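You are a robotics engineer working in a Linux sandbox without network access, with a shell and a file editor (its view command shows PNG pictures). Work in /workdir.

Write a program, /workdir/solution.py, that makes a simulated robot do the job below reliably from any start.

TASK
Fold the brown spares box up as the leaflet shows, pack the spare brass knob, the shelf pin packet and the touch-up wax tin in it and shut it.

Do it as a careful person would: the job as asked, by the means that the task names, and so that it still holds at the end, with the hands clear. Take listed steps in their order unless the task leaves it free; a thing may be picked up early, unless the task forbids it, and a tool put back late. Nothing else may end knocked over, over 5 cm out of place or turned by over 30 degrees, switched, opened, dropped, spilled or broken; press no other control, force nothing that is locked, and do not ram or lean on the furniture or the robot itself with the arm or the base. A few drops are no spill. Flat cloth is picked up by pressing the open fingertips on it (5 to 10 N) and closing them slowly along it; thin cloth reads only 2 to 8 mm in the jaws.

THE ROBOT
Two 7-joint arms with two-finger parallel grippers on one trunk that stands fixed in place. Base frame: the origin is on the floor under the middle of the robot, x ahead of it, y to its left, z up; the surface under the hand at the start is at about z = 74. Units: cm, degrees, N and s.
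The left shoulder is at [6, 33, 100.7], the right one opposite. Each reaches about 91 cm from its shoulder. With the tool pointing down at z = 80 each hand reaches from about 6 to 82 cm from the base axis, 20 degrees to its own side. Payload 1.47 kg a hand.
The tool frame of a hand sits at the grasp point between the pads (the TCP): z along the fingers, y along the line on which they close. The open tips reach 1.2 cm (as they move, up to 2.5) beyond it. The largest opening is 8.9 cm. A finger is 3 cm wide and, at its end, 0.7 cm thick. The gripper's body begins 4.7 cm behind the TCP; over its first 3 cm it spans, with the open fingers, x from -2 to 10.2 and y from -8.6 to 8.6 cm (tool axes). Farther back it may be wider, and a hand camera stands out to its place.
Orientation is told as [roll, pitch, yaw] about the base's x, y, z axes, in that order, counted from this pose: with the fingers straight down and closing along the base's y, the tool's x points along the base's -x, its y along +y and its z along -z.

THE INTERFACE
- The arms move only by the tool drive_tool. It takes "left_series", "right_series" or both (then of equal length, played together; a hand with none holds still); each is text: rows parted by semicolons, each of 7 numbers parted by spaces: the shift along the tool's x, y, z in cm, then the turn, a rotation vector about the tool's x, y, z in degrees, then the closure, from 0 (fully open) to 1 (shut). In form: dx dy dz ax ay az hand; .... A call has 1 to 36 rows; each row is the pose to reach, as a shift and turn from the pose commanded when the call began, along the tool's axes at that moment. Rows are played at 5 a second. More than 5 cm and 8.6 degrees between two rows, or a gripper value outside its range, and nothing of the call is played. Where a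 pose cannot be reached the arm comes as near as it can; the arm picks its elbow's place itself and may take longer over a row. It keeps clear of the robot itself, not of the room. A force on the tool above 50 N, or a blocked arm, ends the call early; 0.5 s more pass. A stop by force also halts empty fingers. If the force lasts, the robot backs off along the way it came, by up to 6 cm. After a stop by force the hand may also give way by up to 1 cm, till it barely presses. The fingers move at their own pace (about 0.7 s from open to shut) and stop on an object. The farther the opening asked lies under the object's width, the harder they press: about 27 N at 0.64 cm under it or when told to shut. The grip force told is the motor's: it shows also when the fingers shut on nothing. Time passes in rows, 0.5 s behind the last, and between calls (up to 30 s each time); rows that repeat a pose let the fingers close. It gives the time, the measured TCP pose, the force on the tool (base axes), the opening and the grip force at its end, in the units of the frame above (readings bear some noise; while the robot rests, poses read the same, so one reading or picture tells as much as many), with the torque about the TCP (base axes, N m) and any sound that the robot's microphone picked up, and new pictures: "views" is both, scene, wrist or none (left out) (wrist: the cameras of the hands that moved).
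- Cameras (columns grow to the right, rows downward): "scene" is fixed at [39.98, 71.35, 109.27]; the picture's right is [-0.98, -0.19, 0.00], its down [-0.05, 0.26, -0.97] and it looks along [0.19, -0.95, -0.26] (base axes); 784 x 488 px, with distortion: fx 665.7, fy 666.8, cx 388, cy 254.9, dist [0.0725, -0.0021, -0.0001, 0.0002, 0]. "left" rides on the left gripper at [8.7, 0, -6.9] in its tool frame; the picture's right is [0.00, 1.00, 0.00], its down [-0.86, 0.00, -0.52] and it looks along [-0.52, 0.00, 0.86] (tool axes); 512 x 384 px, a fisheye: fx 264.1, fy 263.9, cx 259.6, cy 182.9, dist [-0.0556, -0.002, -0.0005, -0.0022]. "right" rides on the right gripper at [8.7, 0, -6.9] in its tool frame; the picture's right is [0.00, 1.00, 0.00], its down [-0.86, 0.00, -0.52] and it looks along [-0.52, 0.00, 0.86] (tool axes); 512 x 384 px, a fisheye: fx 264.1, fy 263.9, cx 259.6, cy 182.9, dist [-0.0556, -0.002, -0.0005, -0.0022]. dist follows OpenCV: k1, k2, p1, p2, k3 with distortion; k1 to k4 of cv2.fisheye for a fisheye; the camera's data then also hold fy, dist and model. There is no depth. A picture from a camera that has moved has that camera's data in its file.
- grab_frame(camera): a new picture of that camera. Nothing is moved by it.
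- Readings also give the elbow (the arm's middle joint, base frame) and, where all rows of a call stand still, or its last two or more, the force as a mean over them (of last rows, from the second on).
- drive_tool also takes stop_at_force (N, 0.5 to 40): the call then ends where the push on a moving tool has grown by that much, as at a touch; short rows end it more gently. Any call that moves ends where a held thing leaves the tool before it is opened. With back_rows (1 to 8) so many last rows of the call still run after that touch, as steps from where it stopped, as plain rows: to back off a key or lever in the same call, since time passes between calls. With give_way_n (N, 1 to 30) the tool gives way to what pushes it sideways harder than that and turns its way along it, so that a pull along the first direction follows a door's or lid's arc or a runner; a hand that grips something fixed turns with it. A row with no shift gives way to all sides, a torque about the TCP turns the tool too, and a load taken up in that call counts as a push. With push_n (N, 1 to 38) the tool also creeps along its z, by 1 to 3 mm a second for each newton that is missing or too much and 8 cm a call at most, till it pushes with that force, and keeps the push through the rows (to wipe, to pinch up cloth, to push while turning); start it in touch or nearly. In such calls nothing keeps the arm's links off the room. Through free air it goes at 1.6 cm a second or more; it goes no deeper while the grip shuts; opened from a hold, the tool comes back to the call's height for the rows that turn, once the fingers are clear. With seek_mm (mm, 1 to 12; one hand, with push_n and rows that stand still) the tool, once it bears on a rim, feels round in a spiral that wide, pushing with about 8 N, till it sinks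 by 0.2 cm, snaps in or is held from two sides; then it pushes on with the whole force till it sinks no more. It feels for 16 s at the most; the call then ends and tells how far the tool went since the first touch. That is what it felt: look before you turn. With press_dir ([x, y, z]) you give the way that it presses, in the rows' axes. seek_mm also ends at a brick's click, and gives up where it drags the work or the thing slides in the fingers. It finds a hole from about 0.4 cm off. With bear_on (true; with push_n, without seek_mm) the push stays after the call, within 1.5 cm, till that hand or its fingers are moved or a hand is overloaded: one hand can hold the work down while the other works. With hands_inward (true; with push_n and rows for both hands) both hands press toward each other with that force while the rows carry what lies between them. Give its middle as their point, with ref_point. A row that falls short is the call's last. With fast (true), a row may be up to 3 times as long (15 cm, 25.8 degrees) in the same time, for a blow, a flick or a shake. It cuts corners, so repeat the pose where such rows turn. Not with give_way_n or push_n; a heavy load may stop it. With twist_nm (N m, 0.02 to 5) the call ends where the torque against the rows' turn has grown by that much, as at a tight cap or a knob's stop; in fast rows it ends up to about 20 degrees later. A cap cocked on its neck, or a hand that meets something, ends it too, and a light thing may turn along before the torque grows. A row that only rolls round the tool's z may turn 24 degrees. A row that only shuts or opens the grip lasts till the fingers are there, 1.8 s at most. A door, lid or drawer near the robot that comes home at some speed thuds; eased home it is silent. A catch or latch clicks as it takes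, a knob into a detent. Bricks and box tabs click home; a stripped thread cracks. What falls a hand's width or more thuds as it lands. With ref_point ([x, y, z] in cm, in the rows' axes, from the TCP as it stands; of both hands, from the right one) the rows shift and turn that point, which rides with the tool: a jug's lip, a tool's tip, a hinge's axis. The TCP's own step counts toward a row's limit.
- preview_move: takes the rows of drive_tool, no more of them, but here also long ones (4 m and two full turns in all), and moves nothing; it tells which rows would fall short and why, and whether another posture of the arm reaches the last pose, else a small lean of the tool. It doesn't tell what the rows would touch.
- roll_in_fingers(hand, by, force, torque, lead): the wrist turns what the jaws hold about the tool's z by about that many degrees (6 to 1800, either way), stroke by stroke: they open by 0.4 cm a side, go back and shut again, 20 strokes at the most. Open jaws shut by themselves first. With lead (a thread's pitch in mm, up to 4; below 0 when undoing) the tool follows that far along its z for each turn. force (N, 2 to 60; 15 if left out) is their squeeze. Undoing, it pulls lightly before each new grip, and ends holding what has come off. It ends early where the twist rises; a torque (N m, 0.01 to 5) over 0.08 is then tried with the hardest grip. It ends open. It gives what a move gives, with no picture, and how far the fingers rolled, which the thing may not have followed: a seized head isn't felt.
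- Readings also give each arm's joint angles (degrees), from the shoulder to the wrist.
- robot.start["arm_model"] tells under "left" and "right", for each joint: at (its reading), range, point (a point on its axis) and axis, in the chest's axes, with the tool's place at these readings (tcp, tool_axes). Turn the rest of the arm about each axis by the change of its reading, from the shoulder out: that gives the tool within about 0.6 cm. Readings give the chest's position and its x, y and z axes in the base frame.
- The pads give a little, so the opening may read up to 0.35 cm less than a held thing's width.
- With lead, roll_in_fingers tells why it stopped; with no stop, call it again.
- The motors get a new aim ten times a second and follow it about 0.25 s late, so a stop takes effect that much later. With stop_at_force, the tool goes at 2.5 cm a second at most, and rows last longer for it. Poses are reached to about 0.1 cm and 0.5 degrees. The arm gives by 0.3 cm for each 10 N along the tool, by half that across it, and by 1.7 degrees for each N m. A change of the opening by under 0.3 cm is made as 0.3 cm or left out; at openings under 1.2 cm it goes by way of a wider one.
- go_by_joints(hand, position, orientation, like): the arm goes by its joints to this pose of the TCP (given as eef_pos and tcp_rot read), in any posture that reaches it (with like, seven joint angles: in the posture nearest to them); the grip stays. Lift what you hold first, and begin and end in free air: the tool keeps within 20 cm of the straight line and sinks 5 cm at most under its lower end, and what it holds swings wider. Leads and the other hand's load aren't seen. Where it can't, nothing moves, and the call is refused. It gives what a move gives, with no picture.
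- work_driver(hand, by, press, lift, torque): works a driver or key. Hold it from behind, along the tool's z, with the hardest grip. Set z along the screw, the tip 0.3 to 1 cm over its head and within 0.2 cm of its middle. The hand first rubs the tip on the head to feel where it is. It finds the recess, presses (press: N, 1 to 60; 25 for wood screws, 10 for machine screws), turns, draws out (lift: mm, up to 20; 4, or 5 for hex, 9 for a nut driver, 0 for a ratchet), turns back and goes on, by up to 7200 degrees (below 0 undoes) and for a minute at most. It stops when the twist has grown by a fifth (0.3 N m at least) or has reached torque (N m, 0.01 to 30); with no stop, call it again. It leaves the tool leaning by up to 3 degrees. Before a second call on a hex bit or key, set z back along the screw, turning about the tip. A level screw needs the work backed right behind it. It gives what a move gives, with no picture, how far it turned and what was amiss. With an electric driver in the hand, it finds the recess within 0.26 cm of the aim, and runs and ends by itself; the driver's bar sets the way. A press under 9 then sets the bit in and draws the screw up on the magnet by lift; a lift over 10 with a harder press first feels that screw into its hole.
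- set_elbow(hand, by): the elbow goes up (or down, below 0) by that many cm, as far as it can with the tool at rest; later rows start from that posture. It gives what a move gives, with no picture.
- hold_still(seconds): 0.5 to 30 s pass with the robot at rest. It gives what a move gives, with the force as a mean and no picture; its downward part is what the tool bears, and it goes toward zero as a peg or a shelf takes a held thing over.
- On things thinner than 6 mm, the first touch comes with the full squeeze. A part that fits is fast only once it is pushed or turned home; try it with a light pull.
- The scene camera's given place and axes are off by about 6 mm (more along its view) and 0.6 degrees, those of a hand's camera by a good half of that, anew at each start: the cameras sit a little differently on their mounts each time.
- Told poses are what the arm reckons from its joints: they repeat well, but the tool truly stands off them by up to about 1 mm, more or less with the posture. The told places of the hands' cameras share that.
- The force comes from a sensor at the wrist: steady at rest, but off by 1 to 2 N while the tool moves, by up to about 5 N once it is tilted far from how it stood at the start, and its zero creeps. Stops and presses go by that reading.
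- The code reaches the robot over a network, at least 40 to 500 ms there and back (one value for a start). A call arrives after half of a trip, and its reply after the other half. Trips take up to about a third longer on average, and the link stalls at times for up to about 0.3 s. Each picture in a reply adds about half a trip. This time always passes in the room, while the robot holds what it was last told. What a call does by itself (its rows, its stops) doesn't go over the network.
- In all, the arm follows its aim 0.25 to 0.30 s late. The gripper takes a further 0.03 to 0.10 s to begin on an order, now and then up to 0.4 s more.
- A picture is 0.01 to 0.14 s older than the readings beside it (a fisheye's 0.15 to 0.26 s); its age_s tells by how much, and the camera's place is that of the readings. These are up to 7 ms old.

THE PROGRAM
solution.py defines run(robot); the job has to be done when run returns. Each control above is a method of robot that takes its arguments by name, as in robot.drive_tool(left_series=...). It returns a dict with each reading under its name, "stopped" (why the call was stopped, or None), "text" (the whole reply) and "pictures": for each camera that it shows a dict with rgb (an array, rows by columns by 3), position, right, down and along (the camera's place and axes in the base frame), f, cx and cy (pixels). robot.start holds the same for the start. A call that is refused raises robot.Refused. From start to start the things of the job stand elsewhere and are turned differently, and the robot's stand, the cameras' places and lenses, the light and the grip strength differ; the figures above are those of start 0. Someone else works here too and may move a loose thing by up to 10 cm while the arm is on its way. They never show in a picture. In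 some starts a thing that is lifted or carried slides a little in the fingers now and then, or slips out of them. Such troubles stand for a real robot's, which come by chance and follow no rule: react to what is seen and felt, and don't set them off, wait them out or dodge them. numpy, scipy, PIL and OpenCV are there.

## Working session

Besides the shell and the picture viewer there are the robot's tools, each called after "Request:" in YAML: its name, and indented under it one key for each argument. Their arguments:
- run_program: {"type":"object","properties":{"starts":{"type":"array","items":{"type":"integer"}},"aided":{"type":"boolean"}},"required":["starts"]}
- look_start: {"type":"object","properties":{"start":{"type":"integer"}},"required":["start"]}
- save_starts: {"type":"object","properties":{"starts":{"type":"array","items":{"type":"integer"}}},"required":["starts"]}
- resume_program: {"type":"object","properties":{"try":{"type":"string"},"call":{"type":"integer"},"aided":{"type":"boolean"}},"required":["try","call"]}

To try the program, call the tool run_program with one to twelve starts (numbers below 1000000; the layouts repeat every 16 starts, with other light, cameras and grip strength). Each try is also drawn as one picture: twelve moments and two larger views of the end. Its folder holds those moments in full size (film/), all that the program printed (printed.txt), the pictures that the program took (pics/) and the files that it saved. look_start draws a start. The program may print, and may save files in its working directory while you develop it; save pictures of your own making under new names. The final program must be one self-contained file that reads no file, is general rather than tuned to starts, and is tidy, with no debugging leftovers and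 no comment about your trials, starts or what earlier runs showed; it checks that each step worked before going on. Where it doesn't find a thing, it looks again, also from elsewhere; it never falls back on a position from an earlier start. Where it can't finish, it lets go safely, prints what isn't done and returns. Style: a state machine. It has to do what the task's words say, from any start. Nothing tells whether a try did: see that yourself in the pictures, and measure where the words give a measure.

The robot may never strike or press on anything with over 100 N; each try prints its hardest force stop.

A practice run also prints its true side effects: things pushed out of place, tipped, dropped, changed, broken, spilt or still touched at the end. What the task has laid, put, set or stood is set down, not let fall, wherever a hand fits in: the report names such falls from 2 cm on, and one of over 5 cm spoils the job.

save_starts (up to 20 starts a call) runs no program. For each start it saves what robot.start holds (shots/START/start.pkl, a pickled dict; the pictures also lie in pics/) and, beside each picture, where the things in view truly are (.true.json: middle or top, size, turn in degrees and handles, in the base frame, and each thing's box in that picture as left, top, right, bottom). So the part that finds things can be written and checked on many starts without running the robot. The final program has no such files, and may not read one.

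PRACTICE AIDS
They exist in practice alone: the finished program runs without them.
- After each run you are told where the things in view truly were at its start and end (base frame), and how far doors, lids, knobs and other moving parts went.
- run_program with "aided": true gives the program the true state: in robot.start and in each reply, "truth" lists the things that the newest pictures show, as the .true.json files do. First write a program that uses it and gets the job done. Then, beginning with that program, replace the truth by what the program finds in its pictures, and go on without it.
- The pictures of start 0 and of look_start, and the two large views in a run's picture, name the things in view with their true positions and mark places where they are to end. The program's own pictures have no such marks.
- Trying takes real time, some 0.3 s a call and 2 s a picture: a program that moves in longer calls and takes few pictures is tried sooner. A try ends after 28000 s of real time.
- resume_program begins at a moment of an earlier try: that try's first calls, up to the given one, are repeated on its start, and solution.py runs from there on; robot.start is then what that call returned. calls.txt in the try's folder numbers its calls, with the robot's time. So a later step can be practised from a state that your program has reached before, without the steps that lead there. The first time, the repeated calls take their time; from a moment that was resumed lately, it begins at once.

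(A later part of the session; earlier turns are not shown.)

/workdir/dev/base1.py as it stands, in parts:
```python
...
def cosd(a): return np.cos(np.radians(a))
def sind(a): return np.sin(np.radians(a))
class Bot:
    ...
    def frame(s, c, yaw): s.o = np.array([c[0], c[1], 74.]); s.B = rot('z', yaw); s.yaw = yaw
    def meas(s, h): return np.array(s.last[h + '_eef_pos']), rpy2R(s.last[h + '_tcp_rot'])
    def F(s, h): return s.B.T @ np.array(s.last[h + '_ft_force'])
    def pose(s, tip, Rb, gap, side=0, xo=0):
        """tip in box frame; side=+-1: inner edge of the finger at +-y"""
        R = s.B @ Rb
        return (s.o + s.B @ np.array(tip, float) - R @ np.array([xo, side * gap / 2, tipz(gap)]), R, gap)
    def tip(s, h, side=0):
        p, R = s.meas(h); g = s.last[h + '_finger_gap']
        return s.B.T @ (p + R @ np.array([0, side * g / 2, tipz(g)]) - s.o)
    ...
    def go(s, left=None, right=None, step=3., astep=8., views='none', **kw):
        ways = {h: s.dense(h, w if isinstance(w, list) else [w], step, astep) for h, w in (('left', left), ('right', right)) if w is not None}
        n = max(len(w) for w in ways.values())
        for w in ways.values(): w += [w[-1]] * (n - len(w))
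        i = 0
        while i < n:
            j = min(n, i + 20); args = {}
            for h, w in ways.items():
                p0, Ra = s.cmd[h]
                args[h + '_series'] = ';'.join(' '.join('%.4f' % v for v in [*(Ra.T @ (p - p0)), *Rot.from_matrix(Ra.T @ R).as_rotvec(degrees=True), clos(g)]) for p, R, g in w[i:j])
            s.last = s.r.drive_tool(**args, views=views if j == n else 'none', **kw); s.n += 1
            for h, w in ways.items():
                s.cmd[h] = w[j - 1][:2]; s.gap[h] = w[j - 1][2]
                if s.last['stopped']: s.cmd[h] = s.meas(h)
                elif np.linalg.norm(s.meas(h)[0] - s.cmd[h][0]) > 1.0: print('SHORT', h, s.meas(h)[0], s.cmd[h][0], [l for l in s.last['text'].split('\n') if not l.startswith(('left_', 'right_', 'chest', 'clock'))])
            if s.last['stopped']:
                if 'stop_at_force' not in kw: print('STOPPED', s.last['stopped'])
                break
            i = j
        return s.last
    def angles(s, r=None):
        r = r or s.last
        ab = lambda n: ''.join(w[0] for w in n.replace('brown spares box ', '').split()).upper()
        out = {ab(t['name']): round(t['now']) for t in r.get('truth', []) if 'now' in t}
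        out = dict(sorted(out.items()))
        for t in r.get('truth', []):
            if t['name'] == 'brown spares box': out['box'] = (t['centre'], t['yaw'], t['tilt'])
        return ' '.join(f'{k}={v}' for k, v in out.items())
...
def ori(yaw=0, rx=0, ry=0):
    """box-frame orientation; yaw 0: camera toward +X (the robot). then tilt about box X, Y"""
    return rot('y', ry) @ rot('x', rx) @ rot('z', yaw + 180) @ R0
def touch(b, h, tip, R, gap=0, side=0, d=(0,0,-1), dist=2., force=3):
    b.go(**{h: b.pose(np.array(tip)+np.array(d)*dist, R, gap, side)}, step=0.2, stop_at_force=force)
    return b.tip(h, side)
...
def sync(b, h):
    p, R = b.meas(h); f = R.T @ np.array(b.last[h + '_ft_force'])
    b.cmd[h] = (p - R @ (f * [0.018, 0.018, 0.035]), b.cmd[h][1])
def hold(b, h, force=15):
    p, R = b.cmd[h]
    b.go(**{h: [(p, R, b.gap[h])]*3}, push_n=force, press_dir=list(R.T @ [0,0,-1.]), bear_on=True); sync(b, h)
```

Request:
run_program:
  starts: [8]
  aided: true

```text
start 8: the program ran to its end; ended at 18 s after 11 calls; force stops 0; side effects: spares box is still touched; picture: runs/006_start8/film.png
truly, at the start (base frame, cm): brown spares box middle [48.3, -14.8, 74.1], turned 169.0 degrees; spare brass knob middle [55.2, 18.6, 75.8], turned 115.0 degrees; brown spares box inside top [48.2, -14.9, 74.3], turned 169.0 degrees; shelf pin packet middle [48.1, 15.3, 75.3], turned 121.0 degrees; touch-up wax tin middle [41.1, 12.0, 75.3], turned 115.0 degrees; brown spares box right side middle [37.9, -12.7, 74.1], turned to -0.0 degrees (shut 90.0, open 0.0); brown spares box front wall middle [50.2, -5.4, 74.1], turned to -0.0 degrees (shut 90.0, open 0.0); spares dish middle [48.1, 15.3, 74.7], turned 115.0 degrees; brown spares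 box back wall middle [46.4, -24.1, 74.1], turned to -0.0 degrees (shut 90.0, open 0.0); brown spares box right front ear middle [39.9, -3.1, 74.1], turned to -0.0 degrees (shut 90.0, open 0.0); brown spares box right back ear middle [36.0, -22.0, 74.1], turned to 0.0 degrees (shut 90.0, open 0.0); brown spares box wall top middle [50.7, -2.7, 74.1], turned to -0.0 degrees (shut 90.0, open 0.0); brown spares box left side middle [58.6, -16.8, 74.1], turned to -0.0 degrees (shut 90.0, open 0.0); brown spares box inner wall middle [51.2, 0.0, 74.1], turned to 0.0 degrees (shut 90.0, open 0.0); brown spares box left front ear middle [60.5, -7.3, 74.1], turned to -0.0 degrees (shut 90.0, open 0.0); brown spares box left back ear middle [56.7, -26.2, 74.1], turned to 0.0 degrees (shut 90.0, open 0.0)
truly, at the end (base frame, cm): brown spares box middle [48.5, -15.0, 74.1], turned 168.0 degrees; spare brass knob middle [55.2, 18.6, 75.8], turned 115.0 degrees; brown spares box inside top [48.4, -15.1, 74.3], turned 168.0 degrees; shelf pin packet middle [48.1, 15.3, 75.3], turned 121.0 degrees; touch-up wax tin middle [41.1, 12.0, 75.3], turned 115.0 degrees; brown spares box front wall middle [50.4, -5.6, 74.2], turned to 0.0 degrees (shut 90.0, open 0.0); brown spares box wall top middle [50.9, -2.9, 74.2], turned to -0.0 degrees (shut 90.0, open 0.0); brown spares box right side middle [38.1, -12.9, 74.1], turned to -0.0 degrees (shut 90.0, open 0.0); brown spares box right back ear middle [36.2, -22.2, 74.2], turned to 0.0 degrees (shut 90.0, open 0.0); brown spares box inner wall middle [51.5, -0.3, 74.2], turned to -0.0 degrees (shut 90.0, open 0.0); brown spares box right front ear middle [40.1, -3.3, 74.2], turned to 0.0 degrees (shut 90.0, open 0.0); brown spares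 box left front ear middle [60.8, -7.6, 74.2], turned to 0.0 degrees (shut 90.0, open 0.0); brown spares box left side middle [58.8, -17.1, 74.2], turned to 0.0 degrees (shut 90.0, open 0.0); brown spares box back wall middle [46.5, -24.4, 74.1], turned to -0.0 degrees (shut 90.0, open 0.0); brown spares box right lid wing middle [35.3, -31.6, 74.2], turned to 0.0 degrees (shut 90.0, open 0.0); brown spares box left back ear middle [56.9, -26.4, 74.2], turned to 0.0 degrees (shut 90.0, open 0.0)
truly, parts that move: brown spares box right side turns from 90 (shut) to 0 (open) degrees: -0 at the start, -0 to -0 on the way, -0 at the end; brown spares box front wall turns from 90 (shut) to 0 (open) degrees: -0 at the start, -0 to -0 on the way, 0 at the end; brown spares box back wall turns from 90 (shut) to 0 (open) degrees: -0 at the start, -0 to -0 on the way, -0 at the end; brown spares box right front ear turns from 90 (shut) to 0 (open) degrees: -0 at the start, -0 to -0 on the way, 0 at the end; brown spares box right back ear turns from 90 (shut) to 0 (open) degrees: 0 at the start, 0 to 0 on the way, 0 at the end; brown spares box wall top turns from 90 (shut) to 0 (open) degrees: -0 at the start, -0 to -0 on the way, -0 at the end; brown spares box left side turns from 90 (shut) to 0 (open) degrees: -0 at the start, -0 to -0 on the way, 0 at the end; brown spares box inner wall turns from 90 (shut) to 0 (open) degrees: 0 at the start, 0 to 0 on the way, -0 at the end
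table [13.99  3.02  0.05]
hold [-0.02 -5.53  0.52]
[ 6.93 -6.29 24.9 ] []
SHORT right [ 40.45 -16.26  75.78] [ 39.04 -16.06  75.55] ["right joints allow a turn about the tool's z of: [270.0, -130.0]"]
edge [11.79  2.95  0.3 ] [ 2.7 -0.8  3.6] [ 8.92 -8.15 30.4 ] []
0.2 [11.45  2.95  0.34] [ 1.82 -0.46  1.7 ] [ 8.6  -8.11 30.2 ] ['RS=0'] WT=0 box=([48.5, -15.0, 74.1], 168.0, 0) []
0.2 [11.02  3.08  0.44] [-0.   -0.51 -0.4 ] [ 8.82 -8.17 30.6 ] ['RS=0'] WT=0 box=([48.5, -15.0, 74.1], 168.0, 0) []
0.2 [10.53  2.95  0.68] [ 0.06 -0.29 -0.6 ] [ 8.68 -7.99 30.3 ] ['RS=0'] WT=0 box=([48.5, -15.0, 74.1], 168.0, 0) []
BW=0 FW=0 IW=0 LBE=0 LFE=0 LS=0 RBE=0 RFE=0 RLW=0 RS=0 WT=0 box=([48.5, -15.0, 74.1], 168.0, 0)
```

```bash
cd /workdir; python3 -c "
import cv2,numpy as np,glob
ims=[]
for f,box in (('runs/002_start0/pics/012_left.png',(70,215,190,365)),('runs/002_start0/pics/016_left.png',(150,200,270,350)),('runs/002_start0/pics/020_left.png',(200,190,320,340)),(sorted(glob.glob('runs/006_start8/pics/*right.png'))[-1],(70,215,190,365))):
    a=cv2.imread(f)[box[1]:box[3],box[0]:box[2]]
    a=(255*(a/255.)**0.5).astype(np.uint8)
    ims.append(cv2.resize(a,None,fx=4,fy=4,interpolation=cv2.INTER_CUBIC))
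cv2.imwrite('v/a.png',np.hstack(ims))
"
cat dev/base1.py > solution.py; cat >> solution.py <<'E'
def run(robot):
    b = Bot(robot); b.frame([48.3,-14.8], 180)
    spot=np.array([6,36,0.])
    def probe(R,G,sd,name,z=2.0):
        b.go(right=b.pose(spot+[0,0,z+0.5], R, G, sd))
        touch(b,'right',spot+[0,0,z+0.5],R,G,sd,dist=z+1.5,force=2)
        p,Rm=b.cmd['right']
        out=[]
        for dz in (0.1,0.25):
            b.go(right=[(p-[0,0,dz],Rm,G)]*2); out+= [round(float(b.tip('right',sd)[2]),3), round(float(b.F('right')[2]),1)]
        print(name,out, b.last['right_finger_gap'], b.last['right_tcp_rot'])
        b.go(right=b.pose(spot+[0,0,z+0.5], R, G, sd)); b.cmd['right']=b.meas('right')
    b.go(right=b.pose(spot+[0,0,12], ori(-90), 0))
    for t in (0,5,10,20,30,45,55): probe(ori(-90,ry=-t),0,0,f'closed roll {t}',1.0)
    for t in (5,10,20,30,45,60): probe(ori(-90,rx=-t),0,0,f'closed pitch {t}',1.5)
    for t in (0,4,10,20,30): probe(ori(-90,ry=t),8.88,-1,f'open roll {t}',1.0)
E
```

```text
(no output)
```

View /workdir/v/a.png

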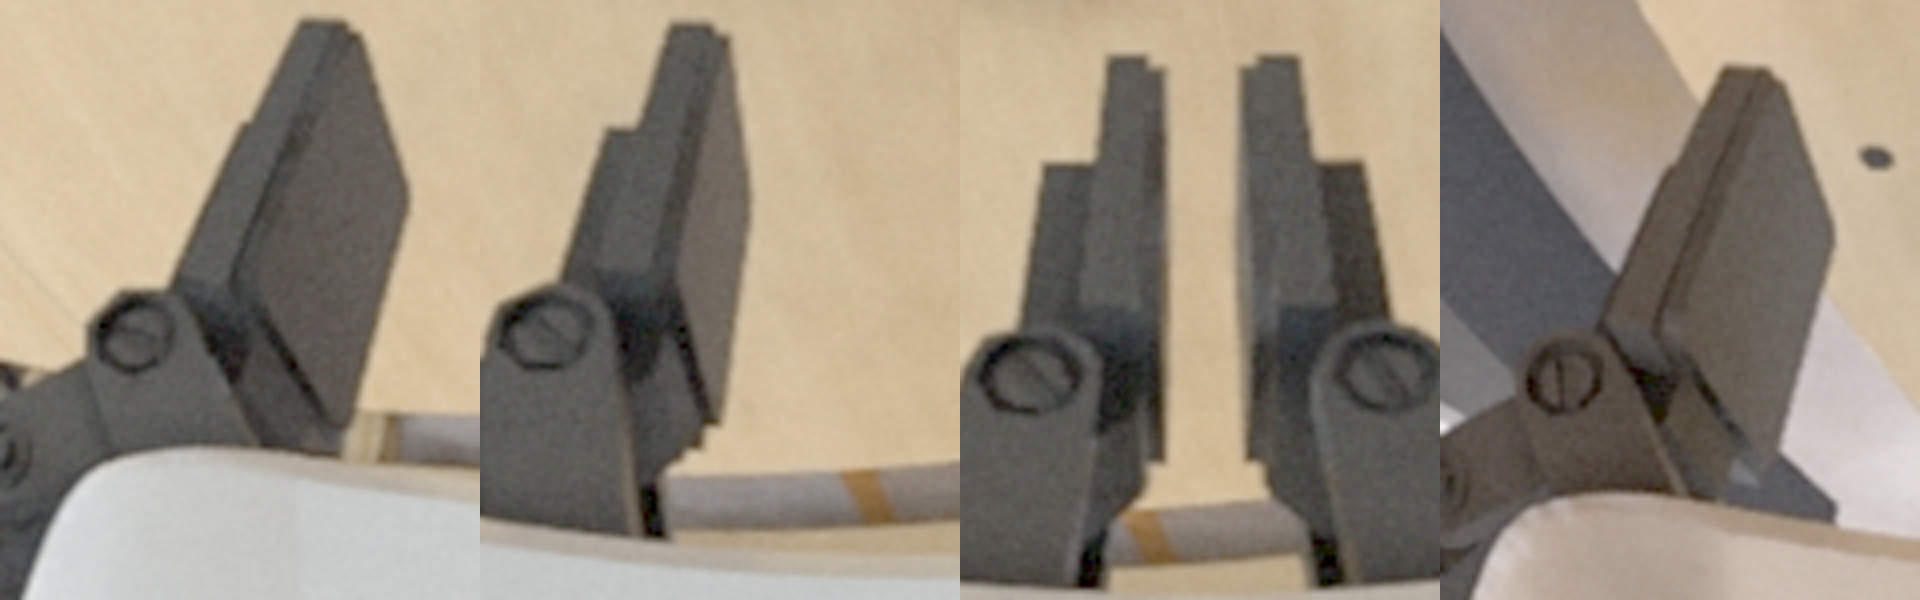

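Request:
run_program:
  starts: [8]

```text
start 8: the program ran to its end; ended at 120 s after 91 calls; force stops 0; side effects: none; picture: runs/007_start8/film.png
truly, at the start (base frame, cm): brown spares box middle [48.3, -14.8, 74.1], turned 169.0 degrees; spare brass knob middle [55.2, 18.6, 75.8], turned 115.0 degrees; brown spares box inside top [48.2, -14.9, 74.3], turned 169.0 degrees; shelf pin packet middle [48.1, 15.3, 75.3], turned 121.0 degrees; touch-up wax tin middle [41.1, 12.0, 75.3], turned 115.0 degrees; brown spares box right side middle [37.9, -12.7, 74.1], turned to -0.0 degrees (shut 90.0, open 0.0); brown spares box front wall middle [50.2, -5.4, 74.1], turned to -0.0 degrees (shut 90.0, open 0.0); spares dish middle [48.1, 15.3, 74.7], turned 115.0 degrees; brown spares box back wall middle [46.4, -24.1, 74.1], turned to -0.0 degrees (shut 90.0, open 0.0); brown spares box right front ear middle [39.9, -3.1, 74.1], turned to -0.0 degrees (shut 90.0, open 0.0); brown spares box right back ear middle [36.0, -22.0, 74.1], turned to 0.0 degrees (shut 90.0, open 0.0); brown spares box wall top middle [50.7, -2.7, 74.1], turned to -0.0 degrees (shut 90.0, open 0.0); brown spares box left side middle [58.6, -16.8, 74.1], turned to -0.0 degrees (shut 90.0, open 0.0); brown spares box inner wall middle [51.2, 0.0, 74.1], turned to 0.0 degrees (shut 90.0, open 0.0); brown spares box left front ear middle [60.5, -7.3, 74.1], turned to -0.0 degrees (shut 90.0, open 0.0); brown spares box left back ear middle [56.7, -26.2, 74.1], turned to 0.0 degrees (shut 90.0, open 0.0)
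truly, at the end (base frame, cm): brown spares box middle [48.3, -14.8, 74.1], turned 169.0 degrees; spare brass knob middle [55.2, 18.6, 75.8], turned 115.0 degrees; brown spares box inside top [48.2, -14.9, 74.3], turned 169.0 degrees; shelf pin packet middle [48.1, 15.3, 75.3], turned 121.0 degrees; touch-up wax tin middle [41.1, 12.0, 75.3], turned 115.0 degrees; brown spares box lid flap middle [42.9, -41.4, 74.1], turned to 0.0 degrees (shut 90.0, open 0.0); brown spares box left lid wing middle [53.8, -35.2, 74.1], turned to 0.0 degrees (shut 90.0, open 0.0); brown spares box lid middle [44.6, -33.0, 74.1], turned to 0.0 degrees (shut 90.0, open 0.0); brown spares box right lid wing middle [35.2, -31.4, 74.1], turned to 0.0 degrees (shut 90.0, open 0.0); brown spares box back wall middle [46.4, -24.1, 74.1], turned to -0.0 degrees (shut 90.0, open 0.0); brown spares box left back ear middle [56.7, -26.2, 74.1], turned to 0.0 degrees (shut 90.0, open 0.0); spares dish middle [48.1, 15.3, 74.7], turned 115.0 degrees; brown spares box right back ear middle [36.0, -22.0, 74.1], turned to 0.0 degrees (shut 90.0, open 0.0); spares box leaflet middle [74.6, -30.5, 87.3], turned -94.0 degrees; brown spares box left side middle [58.6, -16.8, 74.1], turned to -0.0 degrees (shut 90.0, open 0.0); brown spares box inner wall middle [51.2, 0.0, 74.1], turned to 0.0 degrees (shut 90.0, open 0.0)
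truly, parts that move: brown spares box right side turns from 90 (shut) to 0 (open) degrees: -0 at the start, -0 to -0 on the way, -0 at the end; brown spares box front wall turns from 90 (shut) to 0 (open) degrees: -0 at the start, -0 to -0 on the way, -0 at the end; brown spares box back wall turns from 90 (shut) to 0 (open) degrees: -0 at the start, -0 to -0 on the way, -0 at the end; brown spares box right front ear turns from 90 (shut) to 0 (open) degrees: -0 at the start, -0 to -0 on the way, -0 at the end; brown spares box right back ear turns from 90 (shut) to 0 (open) degrees: 0 at the start, 0 to 0 on the way, 0 at the end; brown spares box wall top turns from 90 (shut) to 0 (open) degrees: -0 at the start, -0 to -0 on the way, -0 at the end; brown spares box left side turns from 90 (shut) to 0 (open) degrees: -0 at the start, -0 to -0 on the way, -0 at the end; brown spares box inner wall turns from 90 (shut) to 0 (open) degrees: 0 at the start, 0 to 0 on the way, 0 at the end
closed roll 0 [-0.023, 2.5, -0.023, 5.9] 0.0 [0.1, 0.0, -90.2]
closed roll 5 [0.007, 3.1, 0.007, 6.0] 0.0 [-5.1, 0.1, -90.4]
closed roll 10 [0.045, 3.1, 0.045, 5.9] 0.0 [-10.2, 0.0, -90.4]
closed roll 20 [0.126, 3.9, 0.126, 6.8] 0.0 [-20.2, 0.0, -89.8]
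closed roll 30 [0.218, 4.2, 0.21, 9.7] 0.0 [-30.4, 0.3, -90.1]
closed roll 45 [0.334, 5.2, 0.324, 7.7] 0.0 [-44.9, -0.3, -89.9]
closed roll 55 [0.594, 5.4, 0.594, 8.2] 0.0 [-55.1, -0.1, -89.9]
closed pitch 5 [0.115, 3.0, 0.115, 5.9] 0.0 [-0.2, 4.7, -90.2]
closed pitch 10 [0.243, 3.0, 0.232, 5.6] 0.0 [-0.1, 9.8, -90.2]
closed pitch 20 [0.503, 2.6, 0.503, 5.2] 0.0 [-0.3, 20.0, -90.3]
closed pitch 30 [0.716, 2.6, 0.716, 7.6] 0.0 [0.0, 30.2, -89.8]
closed pitch 45 [1.017, 2.6, 1.02, 5.5] 0.0 [0.3, 45.1, -90.0]
closed pitch 60 [1.261, 2.5, 1.265, 5.4] 0.0 [-0.3, 59.9, -90.2]
open roll 0 [0.058, 2.1, 0.017, 3.8] 8.93 [-0.2, -0.1, -90.0]
open roll 4 [0.032, 2.4, 0.013, 5.0] 8.93 [4.0, 0.0, -90.5]
open roll 10 [0.09, 1.5, 0.025, 4.8] 8.93 [9.3, 0.1, -90.0]
open roll 20 [0.163, 1.2, 0.062, 3.0] 8.96 [19.7, 0.1, -90.1]
open roll 30 [0.253, -0.3, 0.124, 0.8] 8.93 [29.7, 0.0, -90.2]
```

```bash
cd /workdir; cat dev/base1.py > solution.py; cat >> solution.py <<'E'
def run(robot):
    b = Bot(robot); b.frame([48.3,-14.8], 169)
    L = ori(0, rx=30)   # body leans to -Y
    Rr = ori(-90)
    b.go(left=b.pose([0,-5.5,12], L, 0), right=b.pose([15,3,12], Rr, 0))
    b.go(right=b.pose([15,3,1], Rr, 0), left=b.pose([0,-5.5,1.5], L, 0))
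    touch(b,'left',[0,-5.5,1.5],L); hold(b,'left',30)
    def RS():
        r=robot.grab_frame(camera='scene'); a=b.angles(r)
        return [x for x in a.split() if x[:2]=='RS'], a[-36:]
    for name,R,G,sd,off,zz in (('outer',ori(-90),0,0,0.53,0.0),('narrow',ori(0),0,0,1.5,0.0),('pad',ori(-90,ry=4),8.88,-1,0,0.03)):
        print(name, RS())
        x=13.1+off
        b.go(right=b.pose([x+0.3,3,1.5], R, G, sd)); b.go(right=[b.pose([x+0.3,3,1.5], R, G, sd)]*3); b.cmd['right']=b.meas('right')
        b.go(right=b.pose([x,3,zz], R, G, sd),step=0.4)
        for i in range(16):
            x-=0.06
            b.go(right=b.pose([x,3,zz], R, G, sd)); t=b.tip('right',sd); F=b.F('right')
            print('  %.2f %.2f %.2f'%(x-off,t[0]-off,t[2]), F[[0,2]])
            if F[0]>7 or t[2]>0.2: break
        if t[2]<0.2:
            for i in range(1,9):
                z=zz+0.12*i
                b.go(right=b.pose([x-z*z/9.6,3,z], R, G, sd)); t=b.tip('right',sd); F=b.F('right')
                print('  up %.2f %.2f %.2f'%(z,t[0]-off,t[2]), F[[0,2]], RS()[0] if i%2==0 else '')
                if F[0]<0.6: break
        b.go(right=b.pose([13.4+off,3,1.5], R, G, sd))
    print(RS())
E
```

```text
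(no output)
```

Request:
run_program:
  starts: [8]
  aided: true

```text
start 8: the program ran to its end; ended at 67 s after 76 calls; force stops 0; side effects: spares box is still touched; picture: runs/008_start8/film.png
truly, at the start (base frame, cm): brown spares box middle [48.3, -14.8, 74.1], turned 169.0 degrees; spare brass knob middle [55.2, 18.6, 75.8], turned 115.0 degrees; brown spares box inside top [48.2, -14.9, 74.3], turned 169.0 degrees; shelf pin packet middle [48.1, 15.3, 75.3], turned 121.0 degrees; touch-up wax tin middle [41.1, 12.0, 75.3], turned 115.0 degrees; brown spares box right side middle [37.9, -12.7, 74.1], turned to -0.0 degrees (shut 90.0, open 0.0); brown spares box front wall middle [50.2, -5.4, 74.1], turned to -0.0 degrees (shut 90.0, open 0.0); spares dish middle [48.1, 15.3, 74.7], turned 115.0 degrees; brown spares box back wall middle [46.4, -24.1, 74.1], turned to -0.0 degrees (shut 90.0, open 0.0); brown spares box right front ear middle [39.9, -3.1, 74.1], turned to -0.0 degrees (shut 90.0, open 0.0); brown spares box right back ear middle [36.0, -22.0, 74.1], turned to 0.0 degrees (shut 90.0, open 0.0); brown spares box wall top middle [50.7, -2.7, 74.1], turned to -0.0 degrees (shut 90.0, open 0.0); brown spares box left side middle [58.6, -16.8, 74.1], turned to -0.0 degrees (shut 90.0, open 0.0); brown spares box inner wall middle [51.2, 0.0, 74.1], turned to 0.0 degrees (shut 90.0, open 0.0); brown spares box left front ear middle [60.5, -7.3, 74.1], turned to -0.0 degrees (shut 90.0, open 0.0); brown spares box left back ear middle [56.7, -26.2, 74.1], turned to 0.0 degrees (shut 90.0, open 0.0)
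truly, at the end (base frame, cm): brown spares box middle [48.7, -15.1, 74.1], turned 169.0 degrees; spare brass knob middle [55.2, 18.6, 75.8], turned 115.0 degrees; brown spares box inside top [48.7, -15.3, 74.3], turned 169.0 degrees; shelf pin packet middle [48.1, 15.3, 75.3], turned 121.0 degrees; touch-up wax tin middle [41.1, 12.0, 75.3], turned 115.0 degrees; brown spares box front wall middle [50.5, -5.7, 74.2], turned to 0.0 degrees (shut 90.0, open 0.0); brown spares box right side middle [38.3, -13.1, 74.1], turned to -0.0 degrees (shut 90.0, open 0.0); brown spares box wall top middle [51.0, -3.0, 74.2], turned to -0.0 degrees (shut 90.0, open 0.0); brown spares box right back ear middle [36.5, -22.5, 74.2], turned to 0.0 degrees (shut 90.0, open 0.0); brown spares box inner wall middle [51.5, -0.4, 74.2], turned to -0.0 degrees (shut 90.0, open 0.0); brown spares box right front ear middle [40.2, -3.6, 74.2], turned to 0.0 degrees (shut 90.0, open 0.0); brown spares box left front ear middle [60.9, -7.6, 74.2], turned to 0.0 degrees (shut 90.0, open 0.0); brown spares box back wall middle [46.9, -24.5, 74.1], turned to -0.0 degrees (shut 90.0, open 0.0); brown spares box left side middle [59.1, -17.1, 74.2], turned to 0.0 degrees (shut 90.0, open 0.0); brown spares box right lid wing middle [35.8, -31.9, 74.2], turned to 0.0 degrees (shut 90.0, open 0.0); brown spares box lid middle [45.2, -33.4, 74.1], turned to -0.0 degrees (shut 90.0, open 0.0)
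truly, parts that move: brown spares box right side turns from 90 (shut) to 0 (open) degrees: -0 at the start, -0 to 9.1 on the way, -0 at the end; brown spares box front wall turns from 90 (shut) to 0 (open) degrees: -0 at the start, -0 to -0 on the way, 0 at the end; brown spares box back wall turns from 90 (shut) to 0 (open) degrees: -0 at the start, -0 to -0 on the way, -0 at the end; brown spares box right front ear turns from 90 (shut) to 0 (open) degrees: -0 at the start, -0 to -0 on the way, 0 at the end; brown spares box right back ear turns from 90 (shut) to 0 (open) degrees: 0 at the start, 0 to 0 on the way, 0 at the end; brown spares box wall top turns from 90 (shut) to 0 (open) degrees: -0 at the start, -0 to -0 on the way, -0 at the end; brown spares box left side turns from 90 (shut) to 0 (open) degrees: -0 at the start, -0 to -0 on the way, 0 at the end; brown spares box inner wall turns from 90 (shut) to 0 (open) degrees: 0 at the start, 0 to 0 on the way, -0 at the end
outer (['RS=0'], ' box=([48.3, -14.9, 74.1], 168.0, 0)')
  13.04 13.10 -0.01 [1.47 2.4 ]
  12.98 13.10 -0.01 [1.57 2.6 ]
  12.92 13.01 -0.01 [2.92 2.9 ]
  12.86 13.01 -0.01 [3.71 3.3 ]
  12.80 13.00 -0.01 [3.61 3.4 ]
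  12.74 12.98 -0.01 [5.02 3.9 ]
  12.68 12.98 -0.01 [5.  4.1]
  12.62 12.96 -0.01 [7.28 5.7 ]
  up 0.12 12.94 -0.01 [4.91 2.5 ] 
  up 0.24 12.90 0.09 [ 3.65 -0.6 ] ['RS=1']
  up 0.36 12.86 0.16 [ 3.77 -1.  ] 
  up 0.48 12.82 0.27 [ 3.78 -1.1 ] ['RS=3']
  up 0.60 12.81 0.38 [ 3.74 -1.4 ] 
  up 0.72 12.62 0.70 [ 0.17 -0.1 ] ['RS=1']
narrow (['RS=1'], ' box=([48.5, -15.0, 74.1], 169.0, 0)')
  13.04 13.04 -0.01 [-0.61  0.7 ]
  12.98 13.04 -0.01 [1.02 2.3 ]
  12.92 12.90 0.01 [-0.14 -0.1 ]
  12.86 12.89 0.02 [0.04 0.  ]
  12.80 12.84 0.01 [1.07 2.  ]
  12.74 12.82 0.01 [1.45 2.7 ]
  12.68 12.70 -0.00 [2.05 0.2 ]
  12.62 12.71 -0.00 [2.19 0.  ]
  12.56 12.70 -0.01 [5.29 2.7 ]
  12.50 12.69 -0.01 [5.1 2.7]
  12.44 12.65 -0.01 [5.84 0.6 ]
  12.38 12.64 -0.02 [6.51 1.5 ]
  12.32 12.63 -0.02 [6.61 1.6 ]
  12.26 12.61 -0.01 [8.34 2.2 ]
  up 0.12 12.58 0.02 [ 7.06 -0.1 ] 
  up 0.24 12.54 0.12 [ 6.02 -0.7 ] ['RS=2']
  up 0.36 12.56 0.18 [ 5.48 -0.6 ] 
  up 0.48 12.54 0.28 [ 5.9 -0.8] ['RS=4']
  up 0.60 12.55 0.38 [ 5.72 -1.3 ] 
  up 0.72 12.51 0.53 [ 5.03 -1.6 ] ['RS=7']
  up 0.84 12.50 0.56 [ 5.22 -1.7 ] 
  up 0.96 12.49 0.73 [ 5.27 -2.  ] ['RS=9']
pad (['RS=0'], ' box=([48.7, -15.1, 74.1], 169.0, 0)')
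  13.04 13.05 0.07 [ 0.05 -0.2 ]
  12.98 12.98 0.11 [-0.04 -0.4 ]
  12.92 12.92 0.04 [ 0.21 -0.7 ]
  12.86 12.89 0.06 [ 0.1 -0.8]
  12.80 12.84 0.12 [ 0.17 -0.8 ]
  12.74 12.75 0.14 [ 0.02 -0.8 ]
  12.68 12.65 0.07 [ 0.1 -0.4]
  12.62 12.63 0.08 [ 0.25 -0.5 ]
  12.56 12.60 0.09 [ 0.31 -0.3 ]
  12.50 12.50 0.11 [ 0.39 -0.3 ]
  12.44 12.45 0.14 [ 0.72 -0.1 ]
  12.38 12.45 0.14 [1.61 1.7 ]
  12.32 12.38 0.20 [1.96 2.8 ]
(['RS=0'], ' box=([48.7, -15.1, 74.1], 169.0, 0)')
```

```bash
cd /workdir; cat >> dev/base1.py <<'E'
def look(b, *names, cams=('scene',)):
    out = {}
    for c in cams:
        r = b.r.grab_frame(camera=c)
        a = b.angles(r)
        for x in a.split('box')[0].split(): out[x.split('=')[0]] = x
        if 'box' in a: out['box'] = a[a.index('box'):]
    return ' '.join(v for k, v in out.items() if k in names or not names)
E
cat dev/base1.py > solution.py; cat >> solution.py <<'E'
def run(robot):
    b = Bot(robot); b.frame([48.3,-14.8], 169)
    L = ori(0, rx=30)   # body leans to -Y
    R = ori(0); off=1.5; Y=3
    b.go(left=b.pose([0,-5.5,12], L, 0), right=b.pose([15,Y,12], R, 0))
    b.go(right=b.pose([15,Y,1], R, 0), left=b.pose([0,-5.5,1.5], L, 0))
    touch(b,'left',[0,-5.5,1.5],L); hold(b,'left',35)
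    b.cmd['right']=b.meas('right')
    b.go(right=b.pose([13.2+off,Y,-0.05], R, 0),step=0.4)
    Lw=4.82-0.75
    for th in (0,3,6,9,12,16,20,25,30,35,40):
        b.go(right=b.pose([8.15+Lw*cosd(th)+off,Y,-0.05+4.82*sind(th)], R, 0),step=0.2); t=b.tip('right'); F=b.F('right')
        print(th,'%.2f %.2f'%(t[0]-off,t[2]), F[[0,2]], look(b,'RS') if th in (9,16,25,40) else '')
    b.go(right=b.pose([14+off,Y,3.2], R, 0),step=0.3); print('free',look(b,'RS','box'))
    b.go(right=b.pose([14+off,Y,0.3], R, 0))
    for th in (60,90,120):
        z=min(3.5,4*sind(th))
        way=[b.pose([8.15+0.15+3.5*cosd(a)+off,Y,max(0.3,min(3.5,3.5*sind(a)))], R, 0) for a in range(10,th+1,10)]
        b.go(right=way,step=0.5); t=b.tip('right'); F=b.F('right')
        print(th,'%.2f %.2f'%(t[0]-off,t[2]), F[[0,2]], look(b,'RS'))
        b.go(right=b.pose([14+off,Y,3], R, 0),step=0.5); print('free',look(b,'RS','box'))
        b.go(right=b.pose([14+off,Y,0.3], R, 0))
    robot.hold_still(seconds=20); print(look(b))
E
```

```text
(no output)
```

Request:
run_program:
  starts: [8]
  aided: true

```text
start 8: the program ran to its end; ended at 76 s after 42 calls; force stops 0; side effects: spares box is still touched; picture: runs/009_start8/film.png
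truly, at the start (base frame, cm): brown spares box middle [48.3, -14.8, 74.1], turned 169.0 degrees; spare brass knob middle [55.2, 18.6, 75.8], turned 115.0 degrees; brown spares box inside top [48.2, -14.9, 74.3], turned 169.0 degrees; shelf pin packet middle [48.1, 15.3, 75.3], turned 121.0 degrees; touch-up wax tin middle [41.1, 12.0, 75.3], turned 115.0 degrees; brown spares box right side middle [37.9, -12.7, 74.1], turned to -0.0 degrees (shut 90.0, open 0.0); brown spares box front wall middle [50.2, -5.4, 74.1], turned to -0.0 degrees (shut 90.0, open 0.0); spares dish middle [48.1, 15.3, 74.7], turned 115.0 degrees; brown spares box back wall middle [46.4, -24.1, 74.1], turned to -0.0 degrees (shut 90.0, open 0.0); brown spares box right front ear middle [39.9, -3.1, 74.1], turned to -0.0 degrees (shut 90.0, open 0.0); brown spares box right back ear middle [36.0, -22.0, 74.1], turned to 0.0 degrees (shut 90.0, open 0.0); brown spares box wall top middle [50.7, -2.7, 74.1], turned to -0.0 degrees (shut 90.0, open 0.0); brown spares box left side middle [58.6, -16.8, 74.1], turned to -0.0 degrees (shut 90.0, open 0.0); brown spares box inner wall middle [51.2, 0.0, 74.1], turned to 0.0 degrees (shut 90.0, open 0.0); brown spares box left front ear middle [60.5, -7.3, 74.1], turned to -0.0 degrees (shut 90.0, open 0.0); brown spares box left back ear middle [56.7, -26.2, 74.1], turned to 0.0 degrees (shut 90.0, open 0.0)
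truly, at the end (base frame, cm): brown spares box middle [48.8, -15.2, 74.1], turned 169.0 degrees; spare brass knob middle [55.2, 18.6, 75.8], turned 115.0 degrees; brown spares box inside top [48.8, -15.4, 74.3], turned 169.0 degrees; shelf pin packet middle [48.1, 15.3, 75.3], turned 121.0 degrees; touch-up wax tin middle [41.1, 12.0, 75.3], turned 115.0 degrees; brown spares box front wall middle [50.7, -5.8, 74.2], turned to 0.0 degrees (shut 90.0, open 0.0); brown spares box wall top middle [51.2, -3.2, 74.2], turned to -0.0 degrees (shut 90.0, open 0.0); brown spares box right side middle [38.4, -13.2, 74.1], turned to 0.0 degrees (shut 90.0, open 0.0); brown spares box inner wall middle [51.7, -0.5, 74.2], turned to -0.0 degrees (shut 90.0, open 0.0); brown spares box right back ear middle [36.6, -22.5, 74.2], turned to 0.0 degrees (shut 90.0, open 0.0); brown spares box right front ear middle [40.3, -3.6, 74.2], turned to 0.0 degrees (shut 90.0, open 0.0); brown spares box left front ear middle [61.0, -7.7, 74.2], turned to 0.0 degrees (shut 90.0, open 0.0); brown spares box left side middle [59.2, -17.3, 74.2], turned to 0.0 degrees (shut 90.0, open 0.0); brown spares box back wall middle [46.9, -24.6, 74.1], turned to -0.0 degrees (shut 90.0, open 0.0); brown spares box right lid wing middle [35.8, -31.9, 74.2], turned to 0.0 degrees (shut 90.0, open 0.0); brown spares box left back ear middle [57.3, -26.6, 74.2], turned to 0.0 degrees (shut 90.0, open 0.0)
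truly, parts that move: brown spares box right side turns from 90 (shut) to 0 (open) degrees: -0 at the start, -0 to 8.2 on the way, 0 at the end; brown spares box front wall turns from 90 (shut) to 0 (open) degrees: -0 at the start, -0 to -0 on the way, 0 at the end; brown spares box back wall turns from 90 (shut) to 0 (open) degrees: -0 at the start, -0 to -0 on the way, -0 at the end; brown spares box right front ear turns from 90 (shut) to 0 (open) degrees: -0 at the start, -0 to -0 on the way, 0 at the end; brown spares box right back ear turns from 90 (shut) to 0 (open) degrees: 0 at the start, 0 to 0 on the way, 0 at the end; brown spares box wall top turns from 90 (shut) to 0 (open) degrees: -0 at the start, -0 to -0 on the way, -0 at the end; brown spares box left side turns from 90 (shut) to 0 (open) degrees: -0 at the start, -0 to -0 on the way, 0 at the end; brown spares box inner wall turns from 90 (shut) to 0 (open) degrees: 0 at the start, 0 to 0 on the way, -0 at the end
0 12.69 -0.00 [9.77 5.9 ] 
3 12.58 0.02 [6.79 0.2 ] 
6 12.53 0.25 [ 5.99 -1.1 ] 
9 12.53 0.49 [ 5.46 -1.6 ] RS=6
12 12.48 0.69 [ 5.26 -1.8 ] 
16 12.06 1.25 [ 0.47 -0.3 ] RS=0
20 11.99 1.65 [ 0.39 -0.3 ] 
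25 11.81 1.97 [ 0.06 -0.4 ] RS=0
30 11.67 2.41 [-0.12 -0.6 ] 
35 11.46 2.69 [ 0.37 -0.3 ] 
40 11.26 3.00 [ 0.39 -0.3 ] RS=0
free RS=0 box=([48.7, -15.1, 74.1], 169.0, 0)
60 9.93 3.04 [ 0.31 -0.6 ] RS=0
free RS=0 box=([48.7, -15.2, 74.1], 169.0, 0)
90 8.20 3.47 [ 0.23 -0.3 ] RS=0
free RS=0 box=([48.8, -15.2, 74.1], 169.0, 0)
120 6.46 2.96 [ 0.02 -0.3 ] RS=0
free RS=0 box=([48.8, -15.2, 74.1], 169.0, 0)
BW=0 FW=0 IW=0 LBE=0 LFE=0 LS=0 RBE=0 RFE=0 RLW=0 RS=0 WT=0 box=([48.8, -15.2, 74.1], 169.0, 0)
```

```bash
cd /workdir; cat dev/base1.py > solution.py; cat >> solution.py <<'E'
def run(robot):
    b = Bot(robot); b.frame([48.3,-14.8], 169)
    L = ori(0, rx=30)   # body leans to -Y
    R = ori(0); off=1.5; Y=2
    b.go(left=b.pose([0,-5.5,12], L, 0), right=b.pose([15,Y,12], R, 0))
    b.go(right=b.pose([15,Y,1], R, 0), left=b.pose([0,-5.5,1.5], L, 0))
    touch(b,'left',[0,-5.5,1.5],L)
    p,Rl=b.cmd['left']
    b.go(left=[(p+b.B@[0.5,-0.35,-1.3],Rl,0)]*2); print(b.F('left'), b.tip('left'))
    b.cmd['right']=b.meas('right')
    b.go(right=b.pose([13.2+off,Y,-0.03], R, 0),step=0.4)
    pd=list(R.T@[-1.,0,0]); p,Rm=b.cmd['right']
    b.go(right=[(p,Rm,0)]*6,push_n=14,press_dir=pd); t=b.tip('right'); print('%.2f %.2f'%(t[0]-off,t[2]), b.F('right'),b.F('left'),look(b,'box'))
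    ths=(0,3,6,9,12,16,20,25,30,35,40)
    for a,th in zip(ths,ths[1:]):
        p,Rm=b.cmd['right']
        d=b.B@np.array([4.82*(cosd(th)-cosd(a)),0,4.82*(sind(th)-sind(a))])
        b.go(right=(p+d,Rm,0),step=0.15,push_n=14 if th<21 else 10,press_dir=pd); t=b.tip('right'); F=b.F('right'); b.cmd['right']=(b.meas('right')[0],Rm)
        print(th,'%.2f %.2f'%(t[0]-off,t[2]), F[[0,2]], b.F('left'), look(b,'RS') if th in (9,16,25,40) else '')
        if F[0]<1: return
    sync(b,'right')
    b.go(right=b.pose([14+off,Y,3.2], R, 0),step=0.3); print('free',look(b,'RS','box')); b.cmd['right']=b.meas('right')
    b.go(right=b.pose([14+off,Y,0.3], R, 0))
    for th in (60,90,120):
        way=[b.pose([8.15+0.15+4.6*cosd(a)+off,Y,max(0.3,min(3.5,3.5*sind(a)))], R, 0) for a in range(10,th+1,10)]
        b.go(right=way,step=0.5); t=b.tip('right'); F=b.F('right')
        print(th,'%.2f %.2f'%(t[0]-off,t[2]), F[[0,2]], look(b,'RS'))
        b.go(right=b.pose([14+off,Y,3], R, 0),step=0.5); print('free',look(b,'RS','box'))
        b.go(right=b.pose([14+off,Y,0.3], R, 0))
    robot.hold_still(seconds=20); print(look(b))
E
```

```text
(no output)
```

Request:
run_program:
  starts: [8]
  aided: true

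```text
start 8: the program ran to its end; ended at 21 s after 17 calls; force stops 0; side effects: spares box is still touched; picture: runs/010_start8/film.png
truly, at the start (base frame, cm): brown spares box middle [48.3, -14.8, 74.1], turned 169.0 degrees; spare brass knob middle [55.2, 18.6, 75.8], turned 115.0 degrees; brown spares box inside top [48.2, -14.9, 74.3], turned 169.0 degrees; shelf pin packet middle [48.1, 15.3, 75.3], turned 121.0 degrees; touch-up wax tin middle [41.1, 12.0, 75.3], turned 115.0 degrees; brown spares box right side middle [37.9, -12.7, 74.1], turned to -0.0 degrees (shut 90.0, open 0.0); brown spares box front wall middle [50.2, -5.4, 74.1], turned to -0.0 degrees (shut 90.0, open 0.0); spares dish middle [48.1, 15.3, 74.7], turned 115.0 degrees; brown spares box back wall middle [46.4, -24.1, 74.1], turned to -0.0 degrees (shut 90.0, open 0.0); brown spares box right front ear middle [39.9, -3.1, 74.1], turned to -0.0 degrees (shut 90.0, open 0.0); brown spares box right back ear middle [36.0, -22.0, 74.1], turned to 0.0 degrees (shut 90.0, open 0.0); brown spares box wall top middle [50.7, -2.7, 74.1], turned to -0.0 degrees (shut 90.0, open 0.0); brown spares box left side middle [58.6, -16.8, 74.1], turned to -0.0 degrees (shut 90.0, open 0.0); brown spares box inner wall middle [51.2, 0.0, 74.1], turned to 0.0 degrees (shut 90.0, open 0.0); brown spares box left front ear middle [60.5, -7.3, 74.1], turned to -0.0 degrees (shut 90.0, open 0.0); brown spares box left back ear middle [56.7, -26.2, 74.1], turned to 0.0 degrees (shut 90.0, open 0.0)
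truly, at the end (base frame, cm): brown spares box middle [50.0, -14.3, 74.1], turned 175.0 degrees; spare brass knob middle [55.2, 18.6, 75.8], turned 115.0 degrees; brown spares box inside top [49.9, -14.5, 74.3], turned 175.0 degrees; shelf pin packet middle [48.1, 15.3, 75.3], turned 121.0 degrees; touch-up wax tin middle [41.1, 12.0, 75.3], turned 115.0 degrees; brown spares box front wall middle [50.7, -4.8, 74.2], turned to 0.0 degrees (shut 90.0, open 0.0); brown spares box right side middle [39.4, -13.5, 74.2], turned to 0.0 degrees (shut 90.0, open 0.0); brown spares box wall top middle [50.9, -2.1, 74.2], turned to -0.0 degrees (shut 90.0, open 0.0); brown spares box inner wall middle [51.2, 0.6, 74.2], turned to -0.0 degrees (shut 90.0, open 0.0); brown spares box right back ear middle [38.7, -23.0, 74.2], turned to -0.0 degrees (shut 90.0, open 0.0); brown spares box right front ear middle [40.2, -3.8, 74.2], turned to 0.0 degrees (shut 90.0, open 0.0); brown spares box left front ear middle [61.3, -5.5, 74.2], turned to 0.0 degrees (shut 90.0, open 0.0); brown spares box left side middle [60.5, -15.2, 74.2], turned to 0.0 degrees (shut 90.0, open 0.0); brown spares box back wall middle [49.2, -23.9, 74.2], turned to 0.0 degrees (shut 90.0, open 0.0); brown spares box right lid wing middle [39.0, -32.4, 74.2], turned to 0.0 degrees (shut 90.0, open 0.0); brown spares box left back ear middle [59.7, -24.7, 74.2], turned to 0.0 degrees (shut 90.0, open 0.0)
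truly, parts that move: brown spares box right side turns from 90 (shut) to 0 (open) degrees: -0 at the start, -0 to 13.1 on the way, 0 at the end; brown spares box front wall turns from 90 (shut) to 0 (open) degrees: -0 at the start, -0 to -0 on the way, 0 at the end; brown spares box back wall turns from 90 (shut) to 0 (open) degrees: -0 at the start, -0 to -0 on the way, 0 at the end; brown spares box right front ear turns from 90 (shut) to 0 (open) degrees: -0 at the start, -0 to -0 on the way, 0 at the end; brown spares box right back ear turns from 90 (shut) to 0 (open) degrees: 0 at the start, 0 to 0 on the way, -0 at the end; brown spares box wall top turns from 90 (shut) to 0 (open) degrees: -0 at the start, -0 to -0 on the way, -0 at the end; brown spares box left side turns from 90 (shut) to 0 (open) degrees: -0 at the start, -0 to -0 on the way, 0 at the end; brown spares box inner wall turns from 90 (shut) to 0 (open) degrees: 0 at the start, 0 to 0 on the way, -0 at the end
SHORT left [49.54 -8.18 76.47] [49.12 -7.79 75.32] ["left joints allow a turn about the tool's z of: [50.0, -330.0]"]
[-2.21  1.91 15.6 ] [ 0.01 -5.49  0.39]
12.57 -0.01 [11.76  2.39  6.  ] [-3.08  0.11 16.  ] box=([48.7, -14.6, 74.1], 170.0, 0)
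3 12.38 0.02 [ 8.03 -0.2 ] [-3.59 -0.39 16.2 ] 
6 12.08 0.13 [ 8.64 -0.6 ] [-4.22 -1.33 16.  ] 
9 11.90 0.35 [ 9.33 -1.4 ] [-4.56 -1.7  15.9 ] RS=4
12 11.65 0.52 [10.22 -1.3 ] [-5.11 -2.01 15.9 ] 
16 11.34 0.88 [10.66 -1.2 ] [-5.66 -2.83 15.9 ] RS=10
20 11.07 1.19 [10.01 -1.7 ] [-6.1  -3.22 16.  ] 
SHORT right [ 36.64 -14.58  78.45] [ 35.7  -14.86  78.  ] ["right joints allow a turn about the tool's z of: [310.0, -30.0]"]
25 9.99 2.03 [0.17 0.  ] [-5.69 -3.24 16.2 ] RS=0
```

```bash
cd /workdir; cat dev/base1.py > solution.py; cat >> solution.py <<'E'
def run(robot):
    b = Bot(robot); b.frame([48.3,-14.8], 169)
    L = ori(0, rx=15)   # body leans to -Y
    R = ori(0); off=1.5; Y=0
    b.go(left=b.pose([-4,0,12], L, 0), right=b.pose([15,Y,12], R, 0))
    b.go(right=b.pose([15,Y,1], R, 0), left=b.pose([-4,0,1.5], L, 0))
    touch(b,'left',[-4,0,1.5],L)
    p,Rl=b.cmd['left']
    b.go(left=[(p+b.B@[0.3,0,-0.8],Rl,0)]*2); hold(b,'left',38); print(b.F('left'), b.tip('left'))
    b.cmd['right']=b.meas('right')
    b.go(right=b.pose([13.2+off,Y,-0.03], R, 0),step=0.4)
    pd=list(R.T@[-1.,0,0]); p,Rm=b.cmd['right']
    b.go(right=[(p,Rm,0)]*6,push_n=16,press_dir=pd); t=b.tip('right'); print('%.2f %.2f'%(t[0]-off,t[2]), b.F('right'),b.F('left'),look(b,'box'))
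    ths=(0,4,8,12,16,20,24,28,32,36,40)
    for a,th in zip(ths,ths[1:]):
        p,Rm=b.cmd['right']
        d=b.B@np.array([4.82*(cosd(th)-cosd(a)),0,4.82*(sind(th)-sind(a))])
        b.go(right=(p+d,Rm,0),step=0.15,push_n=20,press_dir=pd); t=b.tip('right'); F=b.F('right'); b.cmd['right']=(b.meas('right')[0],Rm)
        a=np.degrees(np.arcsin(max(0,t[2])/4.82))
        print(th,'%.2f %.2f'%(t[0]-off,t[2]), F[[0,2]],'Ft %.1f Fr %.1f'%(F[0]*sind(a)-F[2]*cosd(a),F[0]*cosd(a)+F[2]*sind(a)), b.F('left'), look(b,'RS') if th%8==0 else '')
        if F[0]<1: break
    sync(b,'right')
    b.go(right=b.pose([14+off,Y,3.2], R, 0),step=0.3); print('free',look(b,'RS','box')); b.cmd['right']=b.meas('right')
    b.go(right=b.pose([14+off,Y,0.3], R, 0))
    for th in (60,90,120):
        way=[b.pose([8.15+0.15+4.6*cosd(a)+off,Y,max(0.3,min(3.5,3.5*sind(a)))], R, 0) for a in range(10,th+1,10)]
        b.go(right=way,step=0.5); t=b.tip('right'); F=b.F('right')
        print(th,'%.2f %.2f'%(t[0]-off,t[2]), F[[0,2]], look(b,'RS'))
        b.go(right=b.pose([14+off,Y,3], R, 0),step=0.5); print('free',look(b,'RS','box'))
        b.go(right=b.pose([14+off,Y,0.3], R, 0))
        if F[0]<0.7: return
    robot.hold_still(seconds=20); print(look(b))
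E
sed -i "s/> 1.0: print('SHORT'/> 1.0 and np.linalg.norm(s.F(h))<3 and 'push_n' not in kw: print('SHORT'/" dev/base1.py solution.py
```

```text
(no output)
```

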